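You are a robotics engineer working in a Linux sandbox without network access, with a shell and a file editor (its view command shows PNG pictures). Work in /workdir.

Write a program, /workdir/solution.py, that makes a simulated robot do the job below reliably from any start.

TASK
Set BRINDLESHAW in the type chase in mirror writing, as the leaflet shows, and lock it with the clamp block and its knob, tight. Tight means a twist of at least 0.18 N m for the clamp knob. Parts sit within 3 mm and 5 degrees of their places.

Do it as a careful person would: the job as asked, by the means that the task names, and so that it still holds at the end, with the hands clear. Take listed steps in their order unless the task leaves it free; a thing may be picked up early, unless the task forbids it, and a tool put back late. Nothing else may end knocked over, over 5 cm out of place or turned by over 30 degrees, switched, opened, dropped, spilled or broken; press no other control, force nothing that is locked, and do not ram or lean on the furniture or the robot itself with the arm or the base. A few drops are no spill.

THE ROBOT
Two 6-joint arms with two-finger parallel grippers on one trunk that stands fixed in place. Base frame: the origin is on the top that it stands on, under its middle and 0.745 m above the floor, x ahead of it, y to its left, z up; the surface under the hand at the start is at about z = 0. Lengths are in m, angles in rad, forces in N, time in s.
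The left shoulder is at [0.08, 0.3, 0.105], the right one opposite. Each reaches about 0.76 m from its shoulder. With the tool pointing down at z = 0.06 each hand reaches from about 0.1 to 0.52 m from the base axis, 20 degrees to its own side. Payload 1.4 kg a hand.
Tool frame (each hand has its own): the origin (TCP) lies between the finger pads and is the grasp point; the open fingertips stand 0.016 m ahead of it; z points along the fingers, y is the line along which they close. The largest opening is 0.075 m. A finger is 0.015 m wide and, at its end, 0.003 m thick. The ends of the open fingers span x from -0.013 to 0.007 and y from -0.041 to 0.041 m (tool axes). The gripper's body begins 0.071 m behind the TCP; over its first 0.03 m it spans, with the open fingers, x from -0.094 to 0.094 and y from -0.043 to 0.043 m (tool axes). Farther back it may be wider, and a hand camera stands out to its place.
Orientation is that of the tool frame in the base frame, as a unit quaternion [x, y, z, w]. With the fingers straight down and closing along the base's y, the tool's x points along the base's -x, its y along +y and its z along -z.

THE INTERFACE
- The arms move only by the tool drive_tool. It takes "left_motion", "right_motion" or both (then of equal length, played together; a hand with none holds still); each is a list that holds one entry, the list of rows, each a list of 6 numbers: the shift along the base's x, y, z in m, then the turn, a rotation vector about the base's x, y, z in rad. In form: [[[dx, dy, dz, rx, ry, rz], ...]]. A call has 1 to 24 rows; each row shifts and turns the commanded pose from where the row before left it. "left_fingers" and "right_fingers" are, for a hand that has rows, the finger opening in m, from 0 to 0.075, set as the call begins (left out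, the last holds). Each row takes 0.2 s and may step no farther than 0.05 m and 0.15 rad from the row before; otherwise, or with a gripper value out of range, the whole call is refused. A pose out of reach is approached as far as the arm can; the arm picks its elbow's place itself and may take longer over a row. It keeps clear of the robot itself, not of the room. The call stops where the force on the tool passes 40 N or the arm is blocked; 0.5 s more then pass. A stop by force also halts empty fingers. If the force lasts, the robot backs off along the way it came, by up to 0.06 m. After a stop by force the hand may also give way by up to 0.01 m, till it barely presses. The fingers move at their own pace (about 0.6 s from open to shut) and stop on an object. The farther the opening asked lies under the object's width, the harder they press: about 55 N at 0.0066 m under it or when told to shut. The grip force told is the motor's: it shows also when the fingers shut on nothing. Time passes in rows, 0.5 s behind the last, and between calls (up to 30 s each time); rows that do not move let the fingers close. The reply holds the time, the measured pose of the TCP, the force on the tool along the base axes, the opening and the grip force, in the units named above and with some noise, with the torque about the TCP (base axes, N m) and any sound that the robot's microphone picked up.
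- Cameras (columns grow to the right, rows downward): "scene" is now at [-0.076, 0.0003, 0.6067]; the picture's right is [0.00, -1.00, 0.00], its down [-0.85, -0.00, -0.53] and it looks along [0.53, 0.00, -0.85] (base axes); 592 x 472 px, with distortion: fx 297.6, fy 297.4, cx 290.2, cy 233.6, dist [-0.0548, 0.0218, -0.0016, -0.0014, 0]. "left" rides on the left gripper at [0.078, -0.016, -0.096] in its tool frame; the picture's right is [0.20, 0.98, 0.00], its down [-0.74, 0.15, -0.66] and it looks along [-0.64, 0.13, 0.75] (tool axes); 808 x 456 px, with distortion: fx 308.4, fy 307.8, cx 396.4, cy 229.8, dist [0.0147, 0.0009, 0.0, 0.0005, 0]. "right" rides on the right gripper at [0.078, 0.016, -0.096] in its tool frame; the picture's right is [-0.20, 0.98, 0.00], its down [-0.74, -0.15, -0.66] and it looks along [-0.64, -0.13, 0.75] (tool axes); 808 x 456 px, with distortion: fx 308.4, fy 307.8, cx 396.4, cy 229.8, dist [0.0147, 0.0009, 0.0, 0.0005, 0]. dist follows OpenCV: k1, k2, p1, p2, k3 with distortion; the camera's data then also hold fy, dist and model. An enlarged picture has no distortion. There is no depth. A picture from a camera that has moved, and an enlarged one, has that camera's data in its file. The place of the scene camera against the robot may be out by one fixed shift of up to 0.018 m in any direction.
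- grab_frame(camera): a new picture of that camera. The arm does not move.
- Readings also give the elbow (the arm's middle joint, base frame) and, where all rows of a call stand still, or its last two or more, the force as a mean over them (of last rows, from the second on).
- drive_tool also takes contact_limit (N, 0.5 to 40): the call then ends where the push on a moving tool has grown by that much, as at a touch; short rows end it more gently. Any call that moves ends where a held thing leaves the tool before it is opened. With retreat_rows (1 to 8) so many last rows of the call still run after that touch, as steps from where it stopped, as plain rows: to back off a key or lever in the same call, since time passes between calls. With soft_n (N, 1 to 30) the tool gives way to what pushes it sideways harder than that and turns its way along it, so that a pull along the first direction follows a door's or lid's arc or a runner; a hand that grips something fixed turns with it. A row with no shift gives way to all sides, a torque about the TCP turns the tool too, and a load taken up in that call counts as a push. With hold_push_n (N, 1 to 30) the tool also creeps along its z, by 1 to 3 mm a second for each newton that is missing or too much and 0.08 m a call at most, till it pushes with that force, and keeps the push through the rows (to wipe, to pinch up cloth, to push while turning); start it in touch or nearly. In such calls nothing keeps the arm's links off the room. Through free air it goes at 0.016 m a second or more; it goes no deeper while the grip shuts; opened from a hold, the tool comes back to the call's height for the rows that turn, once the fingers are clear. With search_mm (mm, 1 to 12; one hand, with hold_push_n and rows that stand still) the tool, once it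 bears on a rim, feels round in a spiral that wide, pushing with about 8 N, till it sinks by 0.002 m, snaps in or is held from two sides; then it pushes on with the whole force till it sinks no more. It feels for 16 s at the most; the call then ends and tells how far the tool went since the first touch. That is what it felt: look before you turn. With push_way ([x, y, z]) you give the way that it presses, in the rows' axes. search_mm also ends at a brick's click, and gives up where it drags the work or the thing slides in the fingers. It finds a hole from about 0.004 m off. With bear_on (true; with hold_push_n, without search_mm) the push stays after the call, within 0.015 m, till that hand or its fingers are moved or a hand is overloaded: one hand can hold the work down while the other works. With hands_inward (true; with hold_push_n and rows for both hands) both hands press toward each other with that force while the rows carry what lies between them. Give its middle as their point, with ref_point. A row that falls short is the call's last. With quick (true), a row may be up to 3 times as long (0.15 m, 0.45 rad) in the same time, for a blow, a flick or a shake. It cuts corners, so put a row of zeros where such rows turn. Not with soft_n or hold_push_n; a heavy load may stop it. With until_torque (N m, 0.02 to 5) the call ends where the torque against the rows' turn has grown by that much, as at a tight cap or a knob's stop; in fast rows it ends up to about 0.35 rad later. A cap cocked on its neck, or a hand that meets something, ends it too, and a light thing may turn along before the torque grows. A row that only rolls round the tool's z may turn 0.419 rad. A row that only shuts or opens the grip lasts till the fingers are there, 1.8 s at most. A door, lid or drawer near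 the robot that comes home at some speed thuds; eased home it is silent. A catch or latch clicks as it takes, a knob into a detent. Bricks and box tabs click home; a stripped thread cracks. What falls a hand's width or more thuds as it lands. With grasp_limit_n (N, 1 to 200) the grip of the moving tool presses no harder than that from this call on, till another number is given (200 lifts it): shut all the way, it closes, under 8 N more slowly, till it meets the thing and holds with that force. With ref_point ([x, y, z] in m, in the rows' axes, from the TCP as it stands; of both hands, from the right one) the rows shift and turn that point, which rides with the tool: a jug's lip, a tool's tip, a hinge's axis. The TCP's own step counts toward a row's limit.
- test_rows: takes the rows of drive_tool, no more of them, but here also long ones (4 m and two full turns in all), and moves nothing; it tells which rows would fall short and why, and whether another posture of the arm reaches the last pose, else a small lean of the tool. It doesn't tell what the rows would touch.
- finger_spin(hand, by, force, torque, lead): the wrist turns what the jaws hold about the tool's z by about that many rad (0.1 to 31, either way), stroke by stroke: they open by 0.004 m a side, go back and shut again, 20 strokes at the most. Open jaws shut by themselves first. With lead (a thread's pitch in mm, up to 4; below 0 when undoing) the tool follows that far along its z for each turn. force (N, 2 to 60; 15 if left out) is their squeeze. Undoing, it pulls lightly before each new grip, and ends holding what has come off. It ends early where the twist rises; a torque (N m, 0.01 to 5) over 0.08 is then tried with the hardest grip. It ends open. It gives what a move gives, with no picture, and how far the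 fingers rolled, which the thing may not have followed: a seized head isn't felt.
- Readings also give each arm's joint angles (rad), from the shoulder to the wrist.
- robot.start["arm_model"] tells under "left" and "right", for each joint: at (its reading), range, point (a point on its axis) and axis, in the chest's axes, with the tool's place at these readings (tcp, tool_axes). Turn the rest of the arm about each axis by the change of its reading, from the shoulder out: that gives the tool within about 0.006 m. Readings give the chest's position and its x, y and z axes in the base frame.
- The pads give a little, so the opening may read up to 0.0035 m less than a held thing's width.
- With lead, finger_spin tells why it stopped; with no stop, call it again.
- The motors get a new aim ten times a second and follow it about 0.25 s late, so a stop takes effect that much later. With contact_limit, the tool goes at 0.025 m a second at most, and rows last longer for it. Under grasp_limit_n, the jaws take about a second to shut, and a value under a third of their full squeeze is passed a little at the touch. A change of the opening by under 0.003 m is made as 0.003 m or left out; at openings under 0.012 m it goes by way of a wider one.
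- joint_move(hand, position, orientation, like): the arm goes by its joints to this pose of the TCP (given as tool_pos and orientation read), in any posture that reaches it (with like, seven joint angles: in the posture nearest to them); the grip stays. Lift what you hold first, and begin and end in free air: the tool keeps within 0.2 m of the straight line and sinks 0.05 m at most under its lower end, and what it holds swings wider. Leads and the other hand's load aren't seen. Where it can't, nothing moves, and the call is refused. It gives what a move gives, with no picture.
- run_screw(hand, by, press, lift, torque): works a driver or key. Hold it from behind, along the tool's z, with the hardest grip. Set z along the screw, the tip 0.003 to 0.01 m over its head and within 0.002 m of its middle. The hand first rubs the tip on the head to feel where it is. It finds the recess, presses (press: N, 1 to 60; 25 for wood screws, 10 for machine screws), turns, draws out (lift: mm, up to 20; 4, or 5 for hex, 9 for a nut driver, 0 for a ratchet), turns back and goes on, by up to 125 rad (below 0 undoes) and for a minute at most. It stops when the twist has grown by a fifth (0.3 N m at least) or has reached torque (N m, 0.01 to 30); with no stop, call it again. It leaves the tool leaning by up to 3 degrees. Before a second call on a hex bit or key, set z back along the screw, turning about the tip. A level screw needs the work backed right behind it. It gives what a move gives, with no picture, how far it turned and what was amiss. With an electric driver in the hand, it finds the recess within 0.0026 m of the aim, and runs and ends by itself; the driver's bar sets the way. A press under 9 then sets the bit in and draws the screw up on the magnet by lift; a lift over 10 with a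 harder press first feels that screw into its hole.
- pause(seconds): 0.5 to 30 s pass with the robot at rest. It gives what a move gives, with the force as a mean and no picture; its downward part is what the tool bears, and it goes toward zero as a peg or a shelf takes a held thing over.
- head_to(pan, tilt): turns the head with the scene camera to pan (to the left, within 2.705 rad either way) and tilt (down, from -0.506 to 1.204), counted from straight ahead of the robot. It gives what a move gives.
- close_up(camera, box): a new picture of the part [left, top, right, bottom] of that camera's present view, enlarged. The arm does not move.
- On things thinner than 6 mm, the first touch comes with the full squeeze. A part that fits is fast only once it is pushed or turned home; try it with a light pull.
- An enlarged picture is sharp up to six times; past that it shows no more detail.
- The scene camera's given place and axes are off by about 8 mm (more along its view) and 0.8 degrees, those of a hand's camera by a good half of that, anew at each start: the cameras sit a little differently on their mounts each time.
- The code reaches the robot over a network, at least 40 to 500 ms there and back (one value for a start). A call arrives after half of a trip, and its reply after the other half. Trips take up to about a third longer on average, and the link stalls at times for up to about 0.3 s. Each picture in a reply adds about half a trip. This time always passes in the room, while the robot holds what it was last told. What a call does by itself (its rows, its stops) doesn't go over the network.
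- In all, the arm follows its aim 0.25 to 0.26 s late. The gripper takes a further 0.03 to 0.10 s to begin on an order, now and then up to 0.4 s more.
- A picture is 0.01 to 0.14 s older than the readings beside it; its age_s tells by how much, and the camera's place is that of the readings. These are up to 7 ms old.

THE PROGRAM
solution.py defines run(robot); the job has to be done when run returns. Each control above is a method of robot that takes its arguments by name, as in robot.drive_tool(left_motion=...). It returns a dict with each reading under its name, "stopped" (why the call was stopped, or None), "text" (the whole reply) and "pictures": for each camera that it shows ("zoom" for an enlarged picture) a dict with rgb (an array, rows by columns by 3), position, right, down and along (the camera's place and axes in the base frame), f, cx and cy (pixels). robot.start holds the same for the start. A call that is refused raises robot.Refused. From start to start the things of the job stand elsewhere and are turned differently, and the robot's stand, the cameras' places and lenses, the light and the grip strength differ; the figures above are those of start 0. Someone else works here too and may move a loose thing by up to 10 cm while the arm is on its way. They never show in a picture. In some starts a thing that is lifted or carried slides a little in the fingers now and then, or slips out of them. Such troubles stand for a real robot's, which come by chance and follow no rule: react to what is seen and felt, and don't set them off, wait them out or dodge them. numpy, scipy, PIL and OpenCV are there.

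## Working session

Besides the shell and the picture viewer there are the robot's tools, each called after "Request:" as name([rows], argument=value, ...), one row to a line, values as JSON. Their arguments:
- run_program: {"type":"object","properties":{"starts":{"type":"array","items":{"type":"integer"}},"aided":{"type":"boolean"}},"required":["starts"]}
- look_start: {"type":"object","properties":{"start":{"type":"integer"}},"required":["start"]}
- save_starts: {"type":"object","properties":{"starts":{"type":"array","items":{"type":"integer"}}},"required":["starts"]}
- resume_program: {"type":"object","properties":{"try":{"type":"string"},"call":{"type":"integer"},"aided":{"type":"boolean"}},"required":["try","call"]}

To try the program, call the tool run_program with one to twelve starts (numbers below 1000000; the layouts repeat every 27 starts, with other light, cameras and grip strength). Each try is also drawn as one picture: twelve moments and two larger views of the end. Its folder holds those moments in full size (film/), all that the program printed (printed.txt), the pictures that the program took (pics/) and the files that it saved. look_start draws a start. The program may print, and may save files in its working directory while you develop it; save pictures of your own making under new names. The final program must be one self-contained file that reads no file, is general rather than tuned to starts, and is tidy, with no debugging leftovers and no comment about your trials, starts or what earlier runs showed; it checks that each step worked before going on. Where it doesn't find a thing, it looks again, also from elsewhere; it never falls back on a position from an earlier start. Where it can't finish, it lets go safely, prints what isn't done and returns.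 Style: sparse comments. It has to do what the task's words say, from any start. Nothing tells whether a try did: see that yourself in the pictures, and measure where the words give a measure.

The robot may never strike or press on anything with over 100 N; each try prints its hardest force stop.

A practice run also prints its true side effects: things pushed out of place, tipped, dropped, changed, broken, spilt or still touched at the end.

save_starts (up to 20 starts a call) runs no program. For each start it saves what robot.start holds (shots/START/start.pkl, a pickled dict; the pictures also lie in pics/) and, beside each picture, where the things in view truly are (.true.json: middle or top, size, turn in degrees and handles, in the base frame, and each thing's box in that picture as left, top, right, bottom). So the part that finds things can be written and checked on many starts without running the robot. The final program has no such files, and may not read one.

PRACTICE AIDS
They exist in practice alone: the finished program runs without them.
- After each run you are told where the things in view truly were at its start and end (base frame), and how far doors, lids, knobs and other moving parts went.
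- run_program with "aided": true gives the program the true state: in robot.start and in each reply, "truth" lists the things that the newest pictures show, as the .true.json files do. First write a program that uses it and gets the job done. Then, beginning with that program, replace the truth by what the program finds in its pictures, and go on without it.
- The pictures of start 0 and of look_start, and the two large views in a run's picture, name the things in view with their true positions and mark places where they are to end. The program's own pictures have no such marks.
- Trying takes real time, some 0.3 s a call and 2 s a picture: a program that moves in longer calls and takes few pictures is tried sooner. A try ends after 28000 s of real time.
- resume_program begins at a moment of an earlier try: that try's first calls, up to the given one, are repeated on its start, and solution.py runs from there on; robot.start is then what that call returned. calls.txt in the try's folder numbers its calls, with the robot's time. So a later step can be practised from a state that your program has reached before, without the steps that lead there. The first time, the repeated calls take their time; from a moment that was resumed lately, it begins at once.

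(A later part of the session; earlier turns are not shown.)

```bash
cd /workdir && ls && wc -l src/*.py && cat src/sight.py
```

```text
an1.pkl
an1.py
an10.py
an11.py
an12.py
an13.py
an14.py
an15.py
an16.py
an17.py
an18.py
an19.py
an2.py
an20.py
an21.py
an22.py
an23.py
an24.py
an25.py
an26.py
an27.py
an28.py
an29.py
an3.py
an30.py
an31.py
an32.py
an33.py
an34.py
an35.py
an36.py
an37.py
an38.py
an39.py
an4.py
an40.py
an41.py
an42.py
an43.py
an44.py
an45.py
an46.py
an47.py
an48.py
an49.py
an5.py
an50.py
an51.py
an52.py
an53.py
an54.py
an55.py
an56.py
an57.py
an6.py
an7.py
an8.py
an9.py
blocks.pkl
build.sh
calib0.py
calib1.py
calib2.py
calib3.py
calib4.py
calib5.py
calib6.py
calib7.py
calib8.py
cap
cap.py
cards.pkl
dev.py
devutil.py
ed.py
fallen.pkl
feas.py
final.py
lay.py
layouts.pkl
mont.py
o0.txt
o1.txt
offline.py
pics
plot.py
replay.py
runs
shots
sol_dev020.py
sol_v2.py
solution.py
src
src_old
src_v1
src_v2
src_v3
src_v4
src_v5
src_v6
start0
t1.py
tr.npy
v
   125 src/devlog.py
    28 src/droptest.py
    21 src/e1.py
    24 src/e10.py
    52 src/e11.py
    29 src/e12.py
    61 src/e2.py
    29 src/e3.py
    32 src/e4.py
   182 src/e5.py
    34 src/e6.py
    48 src/e7.py
    34 src/e8.py
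    52 src/e9.py
    60 src/exparm.py
   143 src/find.py
   557 src/job.py
    75 src/kin.py
   296 src/models.py
     2 src/parts.py
   253 src/plan.py
   308 src/sight.py
    70 src/solids.py
   142 src/track.py
    56 src/view.py
   310 src/world.py
  3023 total


HALF_TURN = pose(r=(0, 0, math.pi))
TRAY_FLOOR = 4 * MM
SYMMETRIC = "IHSN"
SPOTTERS = {"chase": (spot_chase, 0.13), "block": (spot_block, 0.06), "knob": (spot_knob, 0.045)}
EVERYTHING = {*WIDTH, *SPOTTERS, "card"}
SPOT_ERROR = {"chase": (0.012, 0.005, 0.05), "card": (0.015, 0.015, 0.04), "block": (0.005, 0.004, 0.1),
              "knob": (0.004, 0.004, 0.08)}
# Places that are lighter on a part than on the same part turned by half a turn.
LIGHT_MARKS = {"block": np.column_stack([ring(-HOLE_X, 1.5 * MM, 6), np.full(6, BLOCK[2])]),
               "chase": np.vstack([np.linspace((STUD_X, 0, 0.026), (STUD_X, 0, 0.038), 12),
                                   np.linspace((-0.03, -0.029, FLOOR), (0.03, -0.029, FLOOR), 12)])}


def apart(a, b):
    return np.linalg.norm(a[:2, 3] - b[:2, 3])


def opposed(a, b):
    """Whether a would be nearer to b after half a turn about its own z."""
    return np.trace((inv(a) @ b)[:2, :2]) < 0


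class Sight:
    """Finds and follows the things in the pictures of all three cameras."""

    def __init__(self, robot):
        self.robot, self.world = robot, World()
        self.head = Head(robot, self.world)
        self.arms = [Arm(robot, self.world, hand) for hand in SIDE]
        self.row, self.last_seen, self.clutter, self.dropped = {}, {}, [], set()

    def missing(self, names):
        known = [*self.world.things(), *self.row, *(arm.holds for arm in self.arms if arm.holds)]
        return set(names) - {part_of(name) for name in known}

    def remember(self, name, t):
        self.last_seen[part_of(name)] = t @ lying(name) if fallen(name) else t

    def known_as(self, part):
        return next((name for name in self.world.things() if part_of(name) == part), None)

    def parts_in_row(self):
        return {name: self.world["chase"] @ t for name, t in self.row.items()} if "chase" in self.world else {}

    def all_things(self):
        return {**self.world.things(), **self.parts_in_row()}

    def look(self, camera, at=None, size=0.0, card=True):
        view = camera.view(at, size)
        solids = MAST + [s for arm in self.arms for s in arm.solids()[:5 if arm is camera else None]]
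        view.hide(grown(solids, 0.012) + (card_solids(self.world["card"]) if card and "card" in self.world else []))
        return view

    def hide_held(self, view):
        for arm in self.arms:
            if arm.holds:
                view.hide(grown(solids_of(arm.holds, arm.tool @ arm.in_hand), 1.5 * MM))

    def covers(self, name):
        """The solids that may cover a thing."""
        w, solids = self.world, []
        if "chase" in w and name != "card":
            solids += [s for part, t in self.parts_in_row().items() for s in solids_of(part, t)]
            if name == "chase":
                solids += [s for part, t in w.things().items() if part != name and t[2, 3] > FLOOR / 2 for s in solids_of(part, t)]
            else:
                solids += solids_of("chase", w["chase"])[1:]
                if not fallen(name):
                    solids.append((w["chase"], (-CHASE_END, -WALL_IN, 0), (CHASE_END, WALL_IN, WALL_TOP)))
        return grown(solids, 0.5 * MM)

    def fit(self, views, name, t, cov, pivot=(0, 0, 0), sides_only=False):
        anchor = self.world["chase"] if name == "chase" and name in self.world else t
        covers = [(inv(anchor) @ frame, low, high) for frame, low, high in self.covers(name)]
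        held = name in (arm.holds for arm in self.arms)
        for view in views * (not held):
            self.hide_held(view)

        def model(eye):
            e = edges_of(name, eye)
            if sides_only:
                e = e[np.abs(e[:, 3]) > 0.999]
            elif name in WIDTH and t[2, 3] > FLOOR / 2 and not held:
                # In the chase, only the raised letter stands out.
                e = e[(e[:, 6:] == DARKER).all(1)]
            return e[~shadowed(e[:, :3] + (eye - e[:, :3]) * 0.004, eye, covers)]
        fit = track(views, model, t, cov, pivot, 60)
        show(name, views, model, fit.pose)
        return fit

    def grounded(self, view, name, t):
        """The pose of a thing that shows at t, moved along the line of sight onto what it stands on."""
        if name in ("chase", "card"):
            return pose((*t[:2, 3], 0), (0, 0, yaw_of(t)))
        size = size_of(name)
        top = view.project(apply(t, (0, 0, size[2])))

        def on(z):
            return pose((*view.on_level(top, z + size[2])[0, :2], z), (0, 0, yaw_of(t)))
        if "chase" in self.world:
            levels = [(FLOOR, 0, CHANNEL_END, 9 * MM), (WALL_TOP, 0, CHASE_END, WALL_OUT + 3 * MM), (FLOOR, 0, CHASE_END, CHASE_SIDE)]
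            for z, x, along, across in [(STUD_TOP - 3 * MM, STUD_X, 5 * MM, 5 * MM)] * (name == "knob") + levels:
                p = apply(inv(self.world["chase"]), on(z)[:3, 3])
                if abs(p[0] - x) < along and abs(p[1]) < across:
                    return on(z)
        return on(TRAY_FLOOR * (self.wood_around(view, t, max(size) / 2 + 0.01) > 0.5))

    def take_in(self, view, name, fit):
        w, camera = self.world, view.camera
        if name == "card":
            fit = fit._replace(info=np.linalg.solve(np.eye(6) + 100 * fit.info @ w.NOISE, fit.info), pull=np.zeros(6))
        if name == "knob" and name in w:
            w.value[name] = w[name] @ pose(r=(0, 0, yaw_of(inv(w[name]) @ fit.pose)))
            w.loosen(name, [0, 0, 0, 0, 0, 0.1])
        if name not in w or w.surprise(camera, name, fit) > 40:
            note("NEW" if name not in w else f"MOVED {w.surprise(camera, name, fit):.0f}", name)
            if name in w and camera in self.arms:
                w.loosen((camera.name, "offset"), 0.2 * Arm.OFFSET[1])
            w.forget(self.known_as(part_of(name)))
            w.put(name, self.grounded(view, name, fit.pose), standing(0.05, 0.3))
            if (fallen(name) or fit.pose[2, 2] < 0.99) and w.surprise(camera, name, fit) > 40:
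                note("ASKEW", name, round(w.surprise(camera, name, fit)), rotvec(fit.pose) * 57.3, fit.pose[:3, 3] * 1e3)
                w.put(name, fit.pose, np.repeat((0.05, 0.3), 3))
        w.observe(camera, name, fit)
        self.remember(name, w[name])
        check(camera, name, w)

    def follow(self, name, views, slack=0.0):
        """Refines a thing's pose, if the views show it about where it is believed to be, or within slack along its x."""
        w, camera = self.world, views[0].camera
        cov = 2 * w.seen_from(camera, w[name], name)[1] + np.diag([slack ** 2, 0, 0, 0, 0, 0])
        fit = self.fit(views, name, w[name], cov)
        note("follow", name, round(fit.support, 2), round(fit.ends, 2), fit.count, difference(w[name], fit.pose, np.zeros(3)) * U)
        if name == "chase" and fit.ends < 0.42:
            fit = self.fit(views, name, w[name], cov, sides_only=True)
            note("SIDES ONLY", round(fit.support, 2))
        if fit.support < 0.52 or fit.count < 24:
            return False
        self.take_in(views[0], name, fit)
        return True

    def verify(self, name, t, views):
        """The fit of a thing that was spotted at t, or None if its edges are not there."""
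        camera, t = views[0].camera, self.grounded(views[0], name, t)
        cov = self.world.seen_from(camera, t)[1]
        along, across, turn = SPOT_ERROR.get(name, (0.001, 0.001, 0.06))
        ray = apply(inv(t), camera.eye[:3, 3])
        ray = np.r_[ray / ray[2], 0, 0, 0]
        cov = np.diag([along ** 2, across ** 2, 1e-7, cov[3, 3], cov[4, 4], turn ** 2]) + cov[2, 2] * np.outer(ray, ray)
        if name == "chase" and self.row and opposed(t, self.last_seen[name]):
            t, cov = t @ HALF_TURN, cov * np.outer(*[(-1, -1, 1, -1, -1, 1)] * 2)
        fit = self.fit(views, name, t, cov)
        if name in LIGHT_MARKS and fit.support > 0.4 and not (name == "chase" and self.row):
            contrast = self.mark_contrast(views, name, fit.pose)
            note("contrast", round(float(contrast), 2))
            if abs(contrast) < 0.2:
                return None
            if contrast < 0:
                fit = self.fit(views, name, fit.pose @ HALF_TURN, np.diag(np.diag(cov)) / 4)
        note("verify", camera.name, name, round(fit.support, 2), round(fit.ends, 2), fit.count, difference(t, fit.pose, np.zeros(3)) * U)
        return fit if fit.support > (0.55 if name in WIDTH else 0.6) and fit.ends > 0.42 and fit.count >= 24 else None

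    def confirm(self, name, t, views):
        fit = self.verify(name, t, views)
        if fit:
            self.take_in(views[0], name, fit)
        return bool(fit)

    @staticmethod
    def mark_contrast(views, name, t):
        """Above zero if a part lies the way round that t has it."""
        points = np.array([apply(t, LIGHT_MARKS[name]), apply(t @ HALF_TURN, LIGHT_MARKS[name])])
        for view in views:
            rgb, seen = view.colours(points)
            if seen.all(0).sum() >= 6:
                light = np.log(rgb[:, seen.all(0), 0] + 20)
                return (light[0] - light[1]).mean()
        return 0.0

    @staticmethod
    def wood_around(view, t, radius):
        rgb, seen = view.colours(apply(t, np.column_stack([ring(0, radius, 36), np.zeros(36)]))[None])
        return ((rgb[..., 0] > 1.45 * rgb[..., 2]) & seen).sum() / max(seen.sum(), 1)

    def read_letters(self, view, middle, half, wanted):
        """Takes in the wanted letters that stand around a point and tells which these are."""
        w, eye, fits = self.world, view.eye, {}
        found = read_type(view, TRAY_FLOOR, middle, half)
        turns = [np.exp(1j * yaw_of(t)) for score, ((letter, t), *_) in found if score > 0.6 and letter not in SYMMETRIC + "C"]
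        for score, readings in found:
            at = self.grounded(view, *readings[0])
            if not wanted & dict(readings).keys() or any(apart(at, t) < 0.007 for t in self.parts_in_row().values()):
                continue
            tries = []
            for letter, t in readings:
                if letter in SYMMETRIC:
                    if letter not in self.last_seen and not turns:
                        break
                    if opposed(t, self.last_seen.get(letter, pose(r=(0, 0, np.angle(sum(turns)))))):
                        t = t @ HALF_TURN
                fit = self.verify(letter, t, [view])
                if fit:
                    tries.append((fit.support, letter, fit))
            if not tries:
                continue
            _, letter, fit = max(tries)
            doubted = (letter in w and apart(w[letter], at) > 0.05
                       or any(apart(at, t) < 0.015 for other, t in w.things().items() if other != letter))
            if letter in wanted and letter not in self.row and not (doubted and score < 0.7):
                fits.setdefault(letter, fit)
        for letter, fit in fits.items():
            self.take_in(view, letter, fit._replace(pose=view.eye @ inv(eye) @ fit.pose))
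        return set(fits)

    def best_lie(self, view, starts, shift, tilt, turn):
        """(score, name, fit) for the best of some guesses (name, pose of the body's middle) at how a part lies."""
        found = []
        for name, middle in starts:
            ray = apply(inv(middle), view.eye[:3, 3])
            ray = np.r_[3 * shift * ray / np.linalg.norm(ray), 0, 0, 0]
            cov = np.diag([shift, shift, shift, tilt, tilt, turn]) ** 2 + np.outer(ray, ray)
            fit = self.fit([view], name, middle @ pose(-body_middle(name)), cov, body_middle(name))
            # The lie that is believed so far is given up only for a clearly better one.
            kept = name in self.world and (inv(self.world[name]) @ fit.pose)[0, 0] > 0.9
            found.append((fit.count * (fit.support - 0.5) + 3 * kept - 5 * (fit.pose[2, 2] < 0.99), name, fit))
        return max(found, key=lambda f: f[0])

    def box_lie(self, view, part, at):
        """The name and the pose in which a letter or the block best fits a view."""
        found = []
        for tilts, spread in (([(0, 0)], 0.025), (ring(0, 0.45, 5), 0.15)):
            for lies in ("02", "4135"):
                _, name, fit = self.best_lie(view, [(part + lies[0], pose(at, (*tilt, 0)) @ pose(r=(0, 0, k * math.pi / 6)))
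                                                    for k in range(12) for tilt in tilts], 3 * MM, spread, 0.18)
                found.append(self.best_lie(view, [(part + lie, fit.pose @ pose(body_middle(name), (0, 0, k * math.pi / 2)))
                                                  for lie in lies for k in range(4)], 0.8 * MM, 0.015, 0.03))
            _, name, fit = max(found, key=lambda f: f[0])
            if fit.support > 0.75:
                break
        t = fit.pose @ lying(name)
        if part in SYMMETRIC and opposed(t, self.last_seen[part]):
            t = t @ HALF_TURN
        name = max((part + lie for lie in "012345"), key=lambda name: (t @ inv(lying(name)))[2, 2])
        return name, t @ inv(lying(name))

    def knob_lie(self, view, at):
        """The knob may stand either way up, lie on its rim, or be propped on rim and neck."""
        starts = [("knob1", pose(at, (0, 0, k * math.pi / 6)) @ pose(r=(0, -tilt, 0))) for k in range(12) for tilt in (0, KNOB_PROP)]
        kept = pose(at, (0, 0, yaw_of(self.world["knob4"]) if "knob4" in self.world else 0))
        _, name, fit = self.best_lie(view, [*starts, ("knob4", kept), ("knob5", kept)], 3 * MM, 0.03, 0.18)
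        return name, fit.pose

    def find_fallen(self, camera, part, at):
        """Looks for a part that may lie any way up around a point, and tells the name it then goes by."""
        view = self.look(camera, at, 0.035 + size_of(part)[0] / 2)
        if part in WIDTH and part in self.read_letters(view, at, 0.02, set(WIDTH)):
            return part
        name, t = self.knob_lie(view, at) if part == "knob" else self.box_lie(view, part, at)
        name = name.rstrip("5")
        fit = self.fit([view], name, t, np.diag([0.5 * MM] * 3 + [0.01, 0.01, 0.08 if name == "knob" else 0.01]) ** 2)
        note("FALLEN", camera.name, name, round(fit.support, 2), fit.count, t[:3, 3] * 1e3, rotvec(t) * 57.3)
        others = [t for other, t in self.all_things().items() if other in WIDTH and other != part]
        if fit.support < (0.6 if name == "knob4" else 0.66) or fit.count < 40 or any(apart(t, other) < 0.011 for other in others):
            return None
        self.take_in(view, name, fit)
        return name

    def scan(self, camera, wanted):
        """Looks for things all over a camera's view and tells which of them it saw."""
        view, seen = self.look(camera, card="card" not in wanted), set()
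        if "card" in wanted:
            if camera is self.head and any(self.confirm("card", t, [view]) for _, t in spot_card(view)):
                seen.add("card")
            if "card" in self.world:
                view.hide(card_solids(self.world["card"]))
        for name, (spot, size) in SPOTTERS.items():
            if name in wanted - self.dropped and any(self.confirm(name, t, [self.look(camera, t[:3, 3], size), view])
                                                     for _, t in spot(view)[:2]):
                seen.add(name)
        if wanted & set(WIDTH):
            for middle, half in spot_warm(view)[:5]:
                seen |= self.read_letters(self.look(camera, middle, half + 0.015), middle, half, wanted - seen)
        view.hide(grown([s for name, t in self.all_things().items() if name in WIDTH
                         for s in solids_of(name, t)], 3 * MM))
        for part in self.missing(wanted - {"chase", "card"}) & self.last_seen.keys():
            spot = SPOTTERS[part][0] if part in SPOTTERS else spot_brass
            if any(self.find_fallen(camera, part, apply(t, (0, 0, 0.015))) for _, t in spot(view)):
                seen.add(part)
        return seen

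    def sight_held(self, arm, view, scales=(1, 3, 6)):
        """Refines where the held part sits in the hand; False if it is not seen there."""
        name, t, across, best = arm.holds, arm.tool @ arm.in_hand, abs(arm.in_hand[1, 1]) < 0.5, 0.45
        view = copy(view)
        view.hidden = finger_mask(view, arm.tool, arm.opening)
        for scale in takewhile(lambda _: best < 0.65, scales):
            spread = np.array([0.8 * MM * scale, 0.5 * MM, 0.8 * MM * scale, 0.01, 0.03 * scale, 0.01])
            if name == "knob":
                spread[[1, 3, 5]] = spread[0], spread[4], 0.1
            elif across:
                spread = spread[[1, 0, 2, 4, 3, 5]]
            fit = self.fit([view], name, t, np.diag(spread) ** 2, (0, 0, 0.017))
            note("held", name, scale, round(fit.support, 2), fit.count, difference(t, fit.pose, np.zeros(3)) * U)
            if fit.support > best + 0.01 * (scale - 1) and fit.count >= 20:
                best, arm.in_hand = fit.support, inv(arm.tool) @ fit.pose
        return best > 0.45
```

```bash
cd /workdir && cat src/job.py
```

```text
WORD = "BRINDLESHAW"
PARTS = (*WORD, "block", "knob")
TIGHT = 0.4
KNOB_RUN = 2 * math.pi * (STUD_TOP - FLOOR - BLOCK[2]) / PITCH
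# Heading from the shoulder, roll of the hand and distance from the shoulder.
LOOKOUTS = ((0.9, 0, 0.2), (0.1, 0, 0.2), (-0.7, 0, 0.2), (0.9, -1.5, 0.32), (0.9, 1.5, 0.2), (1.7, 1.5, 0.32),
            (0.9, 0, 0.32), (-0.7, 1.5, 0.2), (-1.4, 0, 0.2), (1.7, 0, 0.2))


def place_of(name):
    """Where a part belongs, in the frame of the chase. The word starts at the end that is away from the stud."""
    if name == "block":
        return pose((STUD_X - HOLE_X, 0, FLOOR))
    if name == "knob":
        return pose((STUD_X, 0, FLOOR + BLOCK[2]))
    k = WORD.index(name)
    play = (1.0 + 0.15 * k) * MM
    return pose((CHANNEL_END - play - sum(WIDTH[c] for c in WORD[:k]) - WIDTH[name] / 2, 0, FLOOR))


def unturned(g):
    return pose(r=(0, 0, -yaw_of(g))) @ g


def turning(at, g, first, last):
    """Tool poses that turn a knob about its axis from one heading to another."""
    return [pose(at, (0, 0, yaw)) @ g for yaw in np.linspace(first, last, int(abs(first - last) / 0.11) + 2)]


class Job(Planner):
    def __init__(self, robot):
        super().__init__(robot)
        self.tried, self.misjudged, self.turned = Counter(), Counter(), 0.0

    def go(self, arm, q, fingers=None):
        arm.reset_aim()
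        steps = self.route(arm, q, max(fingers or arm.opening, 0.04))
        arm.move(steps[:-1] + [q + arm.lead(q - arm.q)] * 2, fingers=fingers)

    def travel(self, arm, t, fingers=None):
        self.park(self.other(arm))
        self.go(arm, arm.joints(t), fingers)

    def park(self, arm):
        q = self.rest(arm)
        if np.abs(q - arm.q).max() > 0.1:
            self.go(arm, q)

    def tour(self, arm, lookouts):
        """Takes an arm to each of the lookouts that it can get to."""
        for heading, roll, radius in lookouts:
            t = perch(arm.name, heading, radius) @ pose(r=(0, 0, roll * SIDE[arm.name]))
            if self.can_reach(arm, t, 0.025):
                try:
                    self.travel(arm, t, None if arm.holds else 0.075)
                except Trouble:
                    continue
                yield arm

    def viewpoints(self):
        """Moves the head and the arms from one place to look from to the next."""
        for arm in sorted(self.arms, key=lambda arm: -np.abs(arm.q - self.rest(arm)).max()):
            if not arm.holds:
                arm.grip(0.075)
                yield arm
        for pans, lookouts in (((0, 0.8, -0.8), ()), ((-0.8, 0, 0.8, 1.7, -1.7), LOOKOUTS[:3]), ((-0.8, 0, 0.8), LOOKOUTS[3:])):
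            for pan in pans:
                self.head.turn(pan)
                yield self.head
            for arm in self.arms:
                for _ in self.tour(arm, lookouts):
                    yield arm
                    self.head.turn(SIDE[arm.name] * 0.8)
                    yield self.head
                self.park(arm)

    def search(self, *names):
        cameras = self.viewpoints()
        while self.missing(names):
            camera = next(cameras, None)
            if not camera:
                raise NotFound("not found: " + ", ".join(sorted(self.missing(names))))
            self.scan(camera, self.missing(EVERYTHING))

    def survey(self):
        for arm in self.arms:
            arm.calibrate()
        for pan in (0, 0.8, -0.8, -1.7, -2.6, 1.7, 2.6):
            if abs(pan) < 1 or "card" not in self.world:
                self.head.turn(pan)
                self.scan(self.head, self.missing(EVERYTHING) | {"card"})
        for arm in self.arms:
            for _ in self.tour(arm, LOOKOUTS[:3]):
                if not arm.calibrated:
                    arm.calibrate()
                self.scan(arm, EVERYTHING - {"card"})
            self.park(arm)
        for pan in (-0.8, 0, 0.8):
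            self.head.turn(pan)
            self.scan(self.head, self.missing(EVERYTHING) | {"card", "chase"})
            self.map_clutter(self.look(self.head))
        self.search("chase", *PARTS)

    def map_clutter(self, view):
        g = Ground(view, 0.008, 0.015)
        warm = g.tint((1, 0, -1))
        for i, j in np.argwhere(g.seen & (warm > g.usual(warm) + 0.09)):
            xy = g.low + g.step * np.array([j, i])
            away = {name: apart(pose((*xy, 0)), t) for name, t in self.world.things().items()}
            if min(away.values(), default=1) < 0.12 and away.get("block", 1) > 0.05:
                self.clutter.append(xy)

    def spot_again(self, arm, name):
        """Looks at a thing from close by, and forgets where it was if it is not in view."""
        w = self.world
        at = apply(w[name], (0, 0, 0.015))
        if name == "chase":
            seen = self.follow(name, [self.look(arm, apply(arm.tool, (0, 0, 0.03)), 0.05), self.look(arm)], 0.005)
        elif fallen(name) or name in self.dropped - WIDTH.keys():
            seen = self.find_fallen(arm, part_of(name), apply(w[name], size_of(name) * (0, 0, 0.5)))
            if seen and seen != name:
                raise Trouble(f"{part_of(name)} lies another way up")
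        elif name in WIDTH:
            view = self.look(arm, at, 0.045)
            seen = name in self.read_letters(view, at, 0.04, set(WIDTH))
            if not seen and not any(apart(w[name], t) < 0.012 for other, t in w.things().items() if other not in (name, "chase")):
                seen = self.follow(name, [view])
        else:
            seen = self.follow(name, [self.look(arm, at, 0.045)])
        if not seen and name not in self.scan(arm, {name}):
            w.forget(name)
            raise Trouble(f"{name} is not where it was")

    def goal(self, name):
        return self.world["chase"] @ place_of(part_of(name))

    def ways_to_set(self, name):
        """(cost, arm, grip) for all that can put a part in its place, or right a fallen one, the cheapest first."""
        if fallen(name):
            return [(cost, arm, righting_grasp(name, turn)) for turn, cost in ((math.pi, 0), (0, 0.3)) for arm in self.arms]
        if name != "knob":
            return self.ways_to_hold(name, self.goal(name), True)
        arcs = [(arm, lean, self.arc(arm, self.goal(name)[:3, 3], knob_grasp(0, lean)))
                for arm in self.arms for lean in KNOB_LEANS]
        return cheapest((arc[0] + abs(lean) + 0.1 * (k % 3 > 0), arm, knob_grasp(k * math.pi / 6, lean))
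                        for arm, lean, arc in arcs if arc for k in range(12))

    def ranked(self, name, ways):
        return cheapest((cost + self.crowding(arm, name, g) + 0.3 * self.tried[name, arm, g.tobytes()], arm, g)
                        for cost, arm, g in ways)

    def effort_to_take(self, arm, name, t, g):
        return self.effort(arm, t, g, self.surroundings(arm), max(width_in(name, g) + 0.011, 0.04))

    def choose(self, name):
        """The arm and the grip with which to take a part up: one that can set it, or else one to pass it on."""
        here = self.world[name]
        ways = self.ranked(name, [(cost + effort, arm, g) for cost, arm, g in self.ways_to_set(name)
                                  if (effort := self.effort_to_take(arm, name, here, g)) is not None])
        if ways and ways[0][0] < 2.5:
            note("direct", name, ways[0][1].name, round(ways[0][0], 2), rotvec(ways[0][2]))
            return ways[0][1:]
        firsts = self.ranked(name, self.ways_to_hold(name, here, False))
        for cost, arm, g in firsts[:6]:
            relay = self.relay_for(name, arm, g)
            if relay and not (ways and ways[0][0] < cost + relay[0] + 1):
                note("relay", name, arm.name, round(cost, 2), rotvec(g), round(relay[0], 2), relay[1][:2, 3] * 1e3)
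                return arm, g
        if ways or firsts:
            return (ways or firsts)[0][1:]
        raise Trouble(f"no arm can take {name}")

    def relay_for(self, name, arm, g):
        onward = self.ways_to_set(name)[:4]
        return self.relay(name, arm, g, onward, self.goal(name)[:2, 3]) if onward else None

    def reach(self, arm, name, g):
        """Brings the open fingers around a part, looking at it on the way."""
        w = self.world
        planned = w[name]

        def wanted():
            return w[name] @ pose(r=(0, 0, yaw_of(planned) - yaw_of(w[name]))) @ g if name == "knob" else w[name] @ g
        self.travel(arm, carried(planned) @ g, fingers=min(width_in(name, g) + 0.024, 0.075))
        self.spot_again(arm, name)
        if (apart(planned, w[name]) > 0.03 or np.linalg.norm(rotvec(inv(arm.tool) @ wanted())) > 0.5
                or self.effort_to_take(arm, name, wanted() @ inv(g), g) is None):
            raise Trouble(f"{name} lies elsewhere")
        above = lift(size_of(name)[2] + 0.005 - finger_reach(g, 0)[0])
        for _ in range(3):
            arm.settle(above @ wanted(), tries=2)
            if not self.follow(name, [self.look(arm, apply(w[name], (0, 0, 0.015)), 0.03)]):
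                raise Trouble(f"{name} is not under the hand")
            if apart(wanted(), arm.tool) < 0.9 * MM:
                break
        arm.line(wanted())
        note("at grasp", difference(wanted(), arm.tool, np.zeros(3)) * U, arm.sag * 1e3)
        if arm.tool[2, 3] - wanted()[2, 3] > 6 * MM:
            raise Trouble(f"the fingers do not get down around {name}")

    def pick(self, name):
        w = self.world
        arm, g = self.choose(name)
        way = name, arm, g.tobytes()
        self.tried[way] += 1
        try:
            self.reach(arm, name, g)
        except Stopped:
            self.tried[way] += 5
            raise
        width = width_in(name, g)
        arm.grip(max(width - 0.008, 0), 5)
        note("gripped", arm.opening, arm.squeeze)
        self.check_grip(arm, name, width)
        t = w[name]
        w.forget(name)
        arm.holds, arm.in_hand = name, inv(arm.tool) @ t
        arm.in_hand[1, 3] -= apply(arm.in_hand, (0, 0, 0.015))[1]
        arm.line(carried(t) @ inv(t) @ arm.tool, 0.012)
        self.check_held(arm)
        self.dropped.discard(name)

    @staticmethod
    def check_grip(arm, name, width):
        if not -4 * MM < arm.opening - width < MM or arm.squeeze < 4:
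            raise Trouble(f"{name} is not alone between the fingers")

    def look_at_held(self, arm):
        return self.look(arm, apply(arm.tool @ arm.in_hand, (0, 0, 0.012)), 0.03 + 0.02 * (arm.holds == "block"))

    def check_held(self, arm, view=None):
        if arm.squeeze < 10 or not self.sight_held(arm, view or self.look_at_held(arm)):
            raise Trouble(f"{arm.holds} is not seen in the hand")

    def release(self, arm, level):
        """Lets go of a part that stands on a level, and lifts the hand off it."""
        arm.relax()
        name, t = arm.holds, arm.tool @ arm.in_hand
        arm.grip(min(arm.opening + 0.01, 0.075))
        arm.holds = None
        self.remember(name, t)
        self.world.put(name, pose((*t[:2, 3], level), (0, 0, yaw_of(t))), standing(0.002, 0.03))
        arm.line(lift(0.004) @ carried(t) @ inv(t) @ arm.tool, 0.01)

    def set_down(self, arm):
        """Puts the held part on a free place, from where it can be taken another way."""
        name, tipped = righted(arm.holds, inv(arm.in_hand))
        g = tipped @ inv(arm.in_hand)
        for _ in range(4):
            relay = "chase" in self.world and self.relay_for(name, arm, g) or self.relay(name, arm, g, [(0, arm, g)], arm.tool[:2, 3])
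            if not relay:
                raise Trouble(f"no place to put {name} down")
            t = relay[1]
            # The place counts as taken unless all goes well there.
            self.clutter.append(t[:2, 3])
            self.travel(arm, carried(t) @ g)
            view = self.look(arm, t[:3, 3], 0.06)
            self.hide_held(view)
            if max(self.wood_around(view, t, radius) for radius in (0.012, 0.025, 0.035)) < 0.15:
                break
        self.sight_held(arm, self.look_at_held(arm))
        down = t @ tipped @ inv(arm.in_hand)
        arm.line(lift(0.01) @ down, 0.01)
        arm.line(lift(-0.002) @ down, 0.004)
        self.clutter.pop()
        arm.holds, arm.in_hand = name, arm.in_hand @ inv(tipped)
        self.release(arm, 0)
        self.spot_again(arm, name)

    def held_in_chase(self, arm, down=False):
        """Looks at the chase and at the held part, and tells where the part is in the chase's frame."""
        views = [self.look(arm, apply(arm.tool, (0, 0, 0.02)), 0.045), self.look(arm)]
        if down:
            self.sight_held(arm, views[0], (1,))
        else:
            self.check_held(arm, views[0])
        if not self.follow("chase", views):
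            raise Trouble("the chase is not under the hand")
        note("IN CHASE", (self.felt_in_chase(arm) - place_of(arm.holds)[:3, 3]) * 1e3, arm.force)
        return self.felt_in_chase(arm)

    def tool_for(self, arm, t):
        return self.world["chase"] @ t @ inv(arm.in_hand)

    def felt_in_chase(self, arm):
        return (inv(self.world["chase"]) @ arm.tool @ arm.in_hand)[:3, 3]

    def hover(self, arm, t, tolerance):
        """Holds the part still at t in the chase's frame, within the tolerances along x and y."""
        for k in range(8):
            arm.settle(self.tool_for(arm, t), min(tolerance), 3)
            if (np.abs(self.held_in_chase(arm) - t[:3, 3])[:2] < np.add(tolerance, 0.1 * MM * k)).all():
                return
        raise Trouble(f"{arm.holds} does not come to rest over its place")

    def approach(self, arm, t):
        self.travel(arm, self.tool_for(arm, carried(t)))
        self.spot_again(arm, "chase")
        self.check_held(arm)
        if not self.can_set(arm) or apart(self.tool_for(arm, t), arm.tool) > 0.03:
            raise Trouble(f"{arm.holds} cannot be set from here")

    def set_letter(self, arm):
        name = arm.holds
        free = min([place_of(name)[0, 3] - 2 * MM] + [t[0, 3] - (WIDTH[c] + WIDTH[name]) / 2 for c, t in self.row.items()])
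        self.approach(arm, pose((free, 0, FLOOR)))
        for gap in (4 * MM, 6 * MM, 9 * MM, 12 * MM):
            back = pose((free - gap, 0, FLOOR))
            self.hover(arm, lift(0.015) @ back, (2 * MM, 0.9 * MM))
            arm.line(self.tool_for(arm, lift(MM) @ back))
            if self.felt_in_chase(arm)[2] < FLOOR + 0.0055:
                break
            arm.line(lift(0.012) @ arm.tool)
        else:
            raise Trouble(f"{name} does not go into the chase")
        # A held letter is judged a little off, by an amount that goes with the arm and the way round of the grip.
        manner = arm, arm.in_hand[0, 0] > 0
        self.slide(arm, pose((-self.misjudged[manner], 0, 0)) @ place_of(name))
        felt = self.felt_in_chase(arm)[0] + self.misjudged[manner]
        self.leave_in_chase(arm)
        self.misjudged[manner] += 0.6 * np.clip((inv(self.world["chase"]) @ self.world[name])[0, 3] - felt, -3 * MM, 3 * MM)
        note("misjudged", round(self.misjudged[manner] * 1e3, 1))

    def slide(self, arm, place):
        """Moves the held letter along the chase's floor to a place, pushing the row ahead of it if need be."""
        early, late, most = np.array((-0.7, 0.7, 9) if arm.holds == WORD[-1] else (-2.5, 1.2, 6)) * MM
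        ahead, way, looked = MM, 1, False
        for _ in takewhile(lambda _: ahead < most, range(16)):
            short = place[0, 3] - self.felt_in_chase(arm)[0]
            note("slide", round(short * 1e3, 1), round(ahead * 1e3, 1), self.felt_in_chase(arm)[1:] * 1e3 - (0, 12.4), arm.force)
            if not early < short < late:
                if short * way < 0:
                    ahead, way = ahead / 2 - way * MM / 2, -way
                arm.line(self.tool_for(arm, pose((ahead, 0, MM)) @ place), 0.003)
                ahead, looked = ahead + way * 0.8 * MM, False
            elif looked:
                break
            else:
                arm.relax()
                self.held_in_chase(arm, down=True)
                looked = True

    def leave_in_chase(self, arm):
        """Lets go of a part, and measures from above where it has come to sit."""
        w, name = self.world, arm.holds
        self.release(arm, FLOOR)
        up = lift(0.04) @ arm.tool
        arm.line(up if self.can_reach(arm, up, 0.012) else arm.tool, 0.02, fingers=0.075)
        views = [self.look(arm, apply(w[name], (0, 0, 0.02)), 0.045), self.look(arm)]
        if not (self.follow("chase", views) and self.follow(name, views[:1])):
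            w.forget(name)
            raise Trouble(f"{name} is not seen in the chase")

    def set_block(self, arm):
        place = place_of("block")
        self.approach(arm, place)
        # Depth is what the camera judges least well, so further tries go toward it and away from it.
        toward = math.copysign(MM, (inv(self.world["chase"]) @ arm.eye)[0, 3] - place[0, 3])
        for off in (0, 1.6, -1.6, 3.2, -3.2):
            place = pose((off * toward, 0, 0)) @ place_of("block")
            self.hover(arm, lift(STUD_TOP - FLOOR + 0.0045) @ place, (0.6 * MM, 0.5 * MM))
            arm.line(self.tool_for(arm, lift(STUD_TOP - FLOOR - 0.008) @ place), 0.003)
            if self.felt_in_chase(arm)[2] < STUD_TOP - 0.003:
                break
            arm.line(lift(0.008) @ arm.tool)
        else:
            raise Trouble("the block does not go over the stud")
        arm.line(self.tool_for(arm, lift(-MM) @ place), 0.004)
        note("block down", self.felt_in_chase(arm) * 1e3)
        if self.felt_in_chase(arm)[2] > FLOOR + 0.006:
            raise Trouble("the block does not go down into the chase")
        self.leave_in_chase(arm)

    def knob_arc(self, arm, g):
        return self.arc(arm, self.goal("knob")[:3, 3], unturned(g))

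    def set_knob(self, arm):
        """Starts the knob on the stud's thread."""
        _, first, last = self.knob_arc(arm, inv(arm.in_hand))

        def on_stud(height):
            return pose((STUD_X, 0, STUD_TOP + height), (0, 0, first - yaw_of(inv(arm.in_hand)) - yaw_of(self.world["chase"])))

        def centred(at):
            return math.hypot(at[0] - STUD_X, at[1]) < 2.5 * MM

        def resists_pull():
            before = arm.tool[2, 3]
            arm.line(lift(0.005) @ arm.tool)
            note("pull", round((arm.tool[2, 3] - before) * 1e3, 1), arm.force)
            return arm.tool[2, 3] - before < 2 * MM
        self.approach(arm, on_stud(0))
        for _ in range(5):
            self.hover(arm, on_stud(0.004), (0.5 * MM, 0.5 * MM))
            arm.dip(self.felt_in_chase(arm)[2] - STUD_TOP + 0.004)
            note("knob down", (self.felt_in_chase(arm) - (STUD_X, 0, STUD_TOP)) * 1e3, state())
            if centred(self.felt_in_chase(arm)):
                at = (lift(-0.002) @ arm.tool @ arm.in_hand)[:3, 3]
                arm.drive(arm.along(turning(at, unturned(inv(arm.in_hand)), first, last)), until_torque=0.35)
                arm.relax()
                if centred(self.held_in_chase(arm, down=True)) or resists_pull():
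                    break
            arm.line(lift(0.008) @ arm.tool)
        else:
            raise Trouble("the knob does not go onto the stud")
        self.turned = first - last
        self.release(arm, STUD_TOP - PITCH)
        self.world.loosen("knob", [0, 0, 1.5 * MM, 0, 0, 0])

    def tighten(self):
        """Runs the knob down the stud stroke by stroke with a light grip, and then turns it tight with a hard one."""
        w, ways = self.world, self.ways_to_set("knob")
        if not ways:
            raise Trouble("no arm can turn the knob")
        arm, g = ways[0][1], unturned(ways[0][2])
        _, first, last = self.knob_arc(arm, g)
        self.reach(arm, "knob", pose(r=(0, 0, first - yaw_of(w["knob"]))) @ g)

        def sweep(a, b):
            return arm.along(turning(w["knob"][:3, 3], g, a, b))

        def open_and_turn_back(look):
            turn = (first - last) / 2 - math.remainder(yaw_of(arm.tool) - (first + last) / 2, 2 * math.pi)
            self.turned += turn
            w["knob"][2, 3] -= PITCH * turn / (2 * math.pi)
            arm.grip(2 * KNOB_R + 0.014, 2)
            arm.move(sweep(first - turn, first))
            if look:
                w.loosen("knob", [MM, MM, MM / 2, 0, 0, 0.1])
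                if not self.follow("knob", [self.look(arm, apply(w["knob"], (0, 0, 0.015)), 0.04)]):
                    raise Trouble("the knob is not on the stud")
            wanted = pose(w["knob"][:3, 3], (0, 0, first)) @ g
            note("knob", w["knob"][:3, 3] * 1e3, "miss", difference(wanted, arm.tool, np.zeros(3)) * U)
            if np.linalg.norm((wanted - arm.tool)[:3, 3]) > 2.5 * MM:
                arm.line(wanted)

        def turns_tight():
            arm.grip(0, 6, grasp_limit_n=200)
            twists = [0.0]
            for yaw in np.arange(first, max(last, first - 0.8), -0.035):
                arm.move(sweep(yaw, yaw - 0.035)[-1:] * 2)
                twists.append(arm.twist)
                note("final", round(yaw - first, 3), arm.force, arm.twist, (arm.aim - arm.q) * 1e3, state())
                twist = np.mean(twists[-3:])
                if twist > TIGHT or len(twists) > 5 and twist < 0.13:
                    break
            return twist > TIGHT

        for stroke in takewhile(lambda _: self.turned < 2 * KNOB_RUN, range(100)):
            arm.grip(0, 6, grasp_limit_n=12)
            note("knob grip", arm.opening, arm.squeeze)
            self.check_grip(arm, "knob", 2 * KNOB_R)
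            stopped = arm.drive(sweep(first, last), until_torque=0.35)
            note("stroke", stroke, bool(stopped), round(self.turned, 1), arm.force, arm.twist, state())
            firm = stopped or self.turned > KNOB_RUN - 2 * math.pi
            open_and_turn_back(firm or stroke % 4 == 0)
            if firm:
                if turns_tight():
                    arm.relax()
                    arm.grip(2 * KNOB_R + 0.014)
                    arm.drive(arm.straight(lift(0.04) @ arm.tool, 0.01))
                    return
                open_and_turn_back(False)
        raise Trouble("the knob does not get tight")

    def can_set(self, arm):
        name, g = arm.holds, inv(arm.in_hand)
        if fallen(name):
            return False
        if name == "knob":
            return abs(g[2, 1]) < 0.1 and self.knob_arc(arm, g) is not None
        low, _, front = finger_reach(g, SHOULDER)
        note("grip low, front", round(low * 1e3, 1), round((size_of(name)[0] / 2 - front) * 1e3, 1))
        return (abs(g[1, 1]) > 0.9 and 8.5 * MM < low < 17 * MM and front < size_of(name)[0] / 2 + 1.2 * MM
                and self.effort(arm, self.goal(name), g, self.surroundings(arm), 0.03) is not None)

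    def in_place(self, name, slack):
        """Whether a part sits at its place; the last letter has to leave room for the block."""
        miss = difference(self.goal(name), self.world[name], np.zeros(3))
        if np.linalg.norm(miss[:3]) < 0.015:
            note("SET", name, miss * U)
        if name == "knob":
            return np.linalg.norm(miss[:2]) < 7.5 * MM and miss[2] > -4 * MM and np.linalg.norm(miss[3:5]) < 0.15
        along = (0.9 if name == WORD[-1] else 3.3) * MM + slack
        return (np.abs(miss[[0, 1, 2, 5]]) < (along, 2.5 * MM, 4 * MM, 0.08)).all()

    def recover(self):
        """Opens the hands that hold nothing, and lifts both clear of the work."""
        for arm in self.arms:
            if arm.holds and arm.squeeze < 10:
                self.dropped.add(part_of(arm.holds))
                self.remember(arm.holds, arm.tool @ arm.in_hand)
                arm.holds = None
            if not arm.holds:
                arm.grip(min(max(arm.opening + 0.01, 0.035), 0.075), grasp_limit_n=200)
            clear = 0.1 if "block" in self.row else 0.085
            if arm.tool[2, 3] < clear - 0.007:
                arm.drive(arm.straight(lift(clear - arm.tool[2, 3]) @ arm.tool, 0.01))

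    def bring(self, name):
        """Takes one step after the other till a part is in its place. Tells what kept it from that, if anything."""
        w, patience, fails, trouble = self.world, 10, 0, "it does not stay in its place"
        for step in takewhile(lambda _: patience > 0, range(30)):
            try:
                self.search("chase", name)
                arm = next((arm for arm in self.arms if arm.holds), None)
                if arm and fails < 2 and self.can_set(arm):
                    {"block": self.set_block, "knob": self.set_knob}.get(name, self.set_letter)(arm)
                elif arm:
                    self.set_down(arm)
                elif name not in w or not self.in_place(name, 0.1 * MM * min(step, 6)):
                    fails = 0
                    self.pick(self.known_as(name))
                else:
                    if name == "knob":
                        self.tighten()
                    self.row[name] = pose(((inv(w["chase"]) @ w[name])[0, 3], 0, place_of(name)[2, 3]))
                    w.forget(name)
                    return None
            except (Trouble, np.linalg.LinAlgError) as error:
                note("TROUBLE", str(error))
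                trouble, fails, patience = str(error), fails + 1, patience - (4 if isinstance(error, NotFound) else 1)
                self.recover()
        return trouble

    def withdraw(self):
        """Puts down what is still held and takes the hands clear."""
        for arm in self.arms:
            with suppress(Trouble):
                if arm.holds:
                    self.set_down(arm)
            if arm.holds:
                arm.drive(arm.straight(lift(-(arm.tool @ arm.in_hand)[2, 3]) @ arm.tool), contact_limit=10)
                arm.holds = None
            self.recover()
        for arm in self.arms:
            with suppress(Trouble):
                self.park(arm)


def run(robot):
    job = Job(robot)
    try:
        job.survey()
    except Trouble:
        job.recover()
    for k, name in enumerate(PARTS):
        trouble = job.bring(name)
        if trouble:
            print(f"Not done: {', '.join(PARTS[k:])} ({trouble}).")
            break
    else:
        print(f"{WORD} is set and the knob is tight.")
    job.withdraw()
    devend(job)
```

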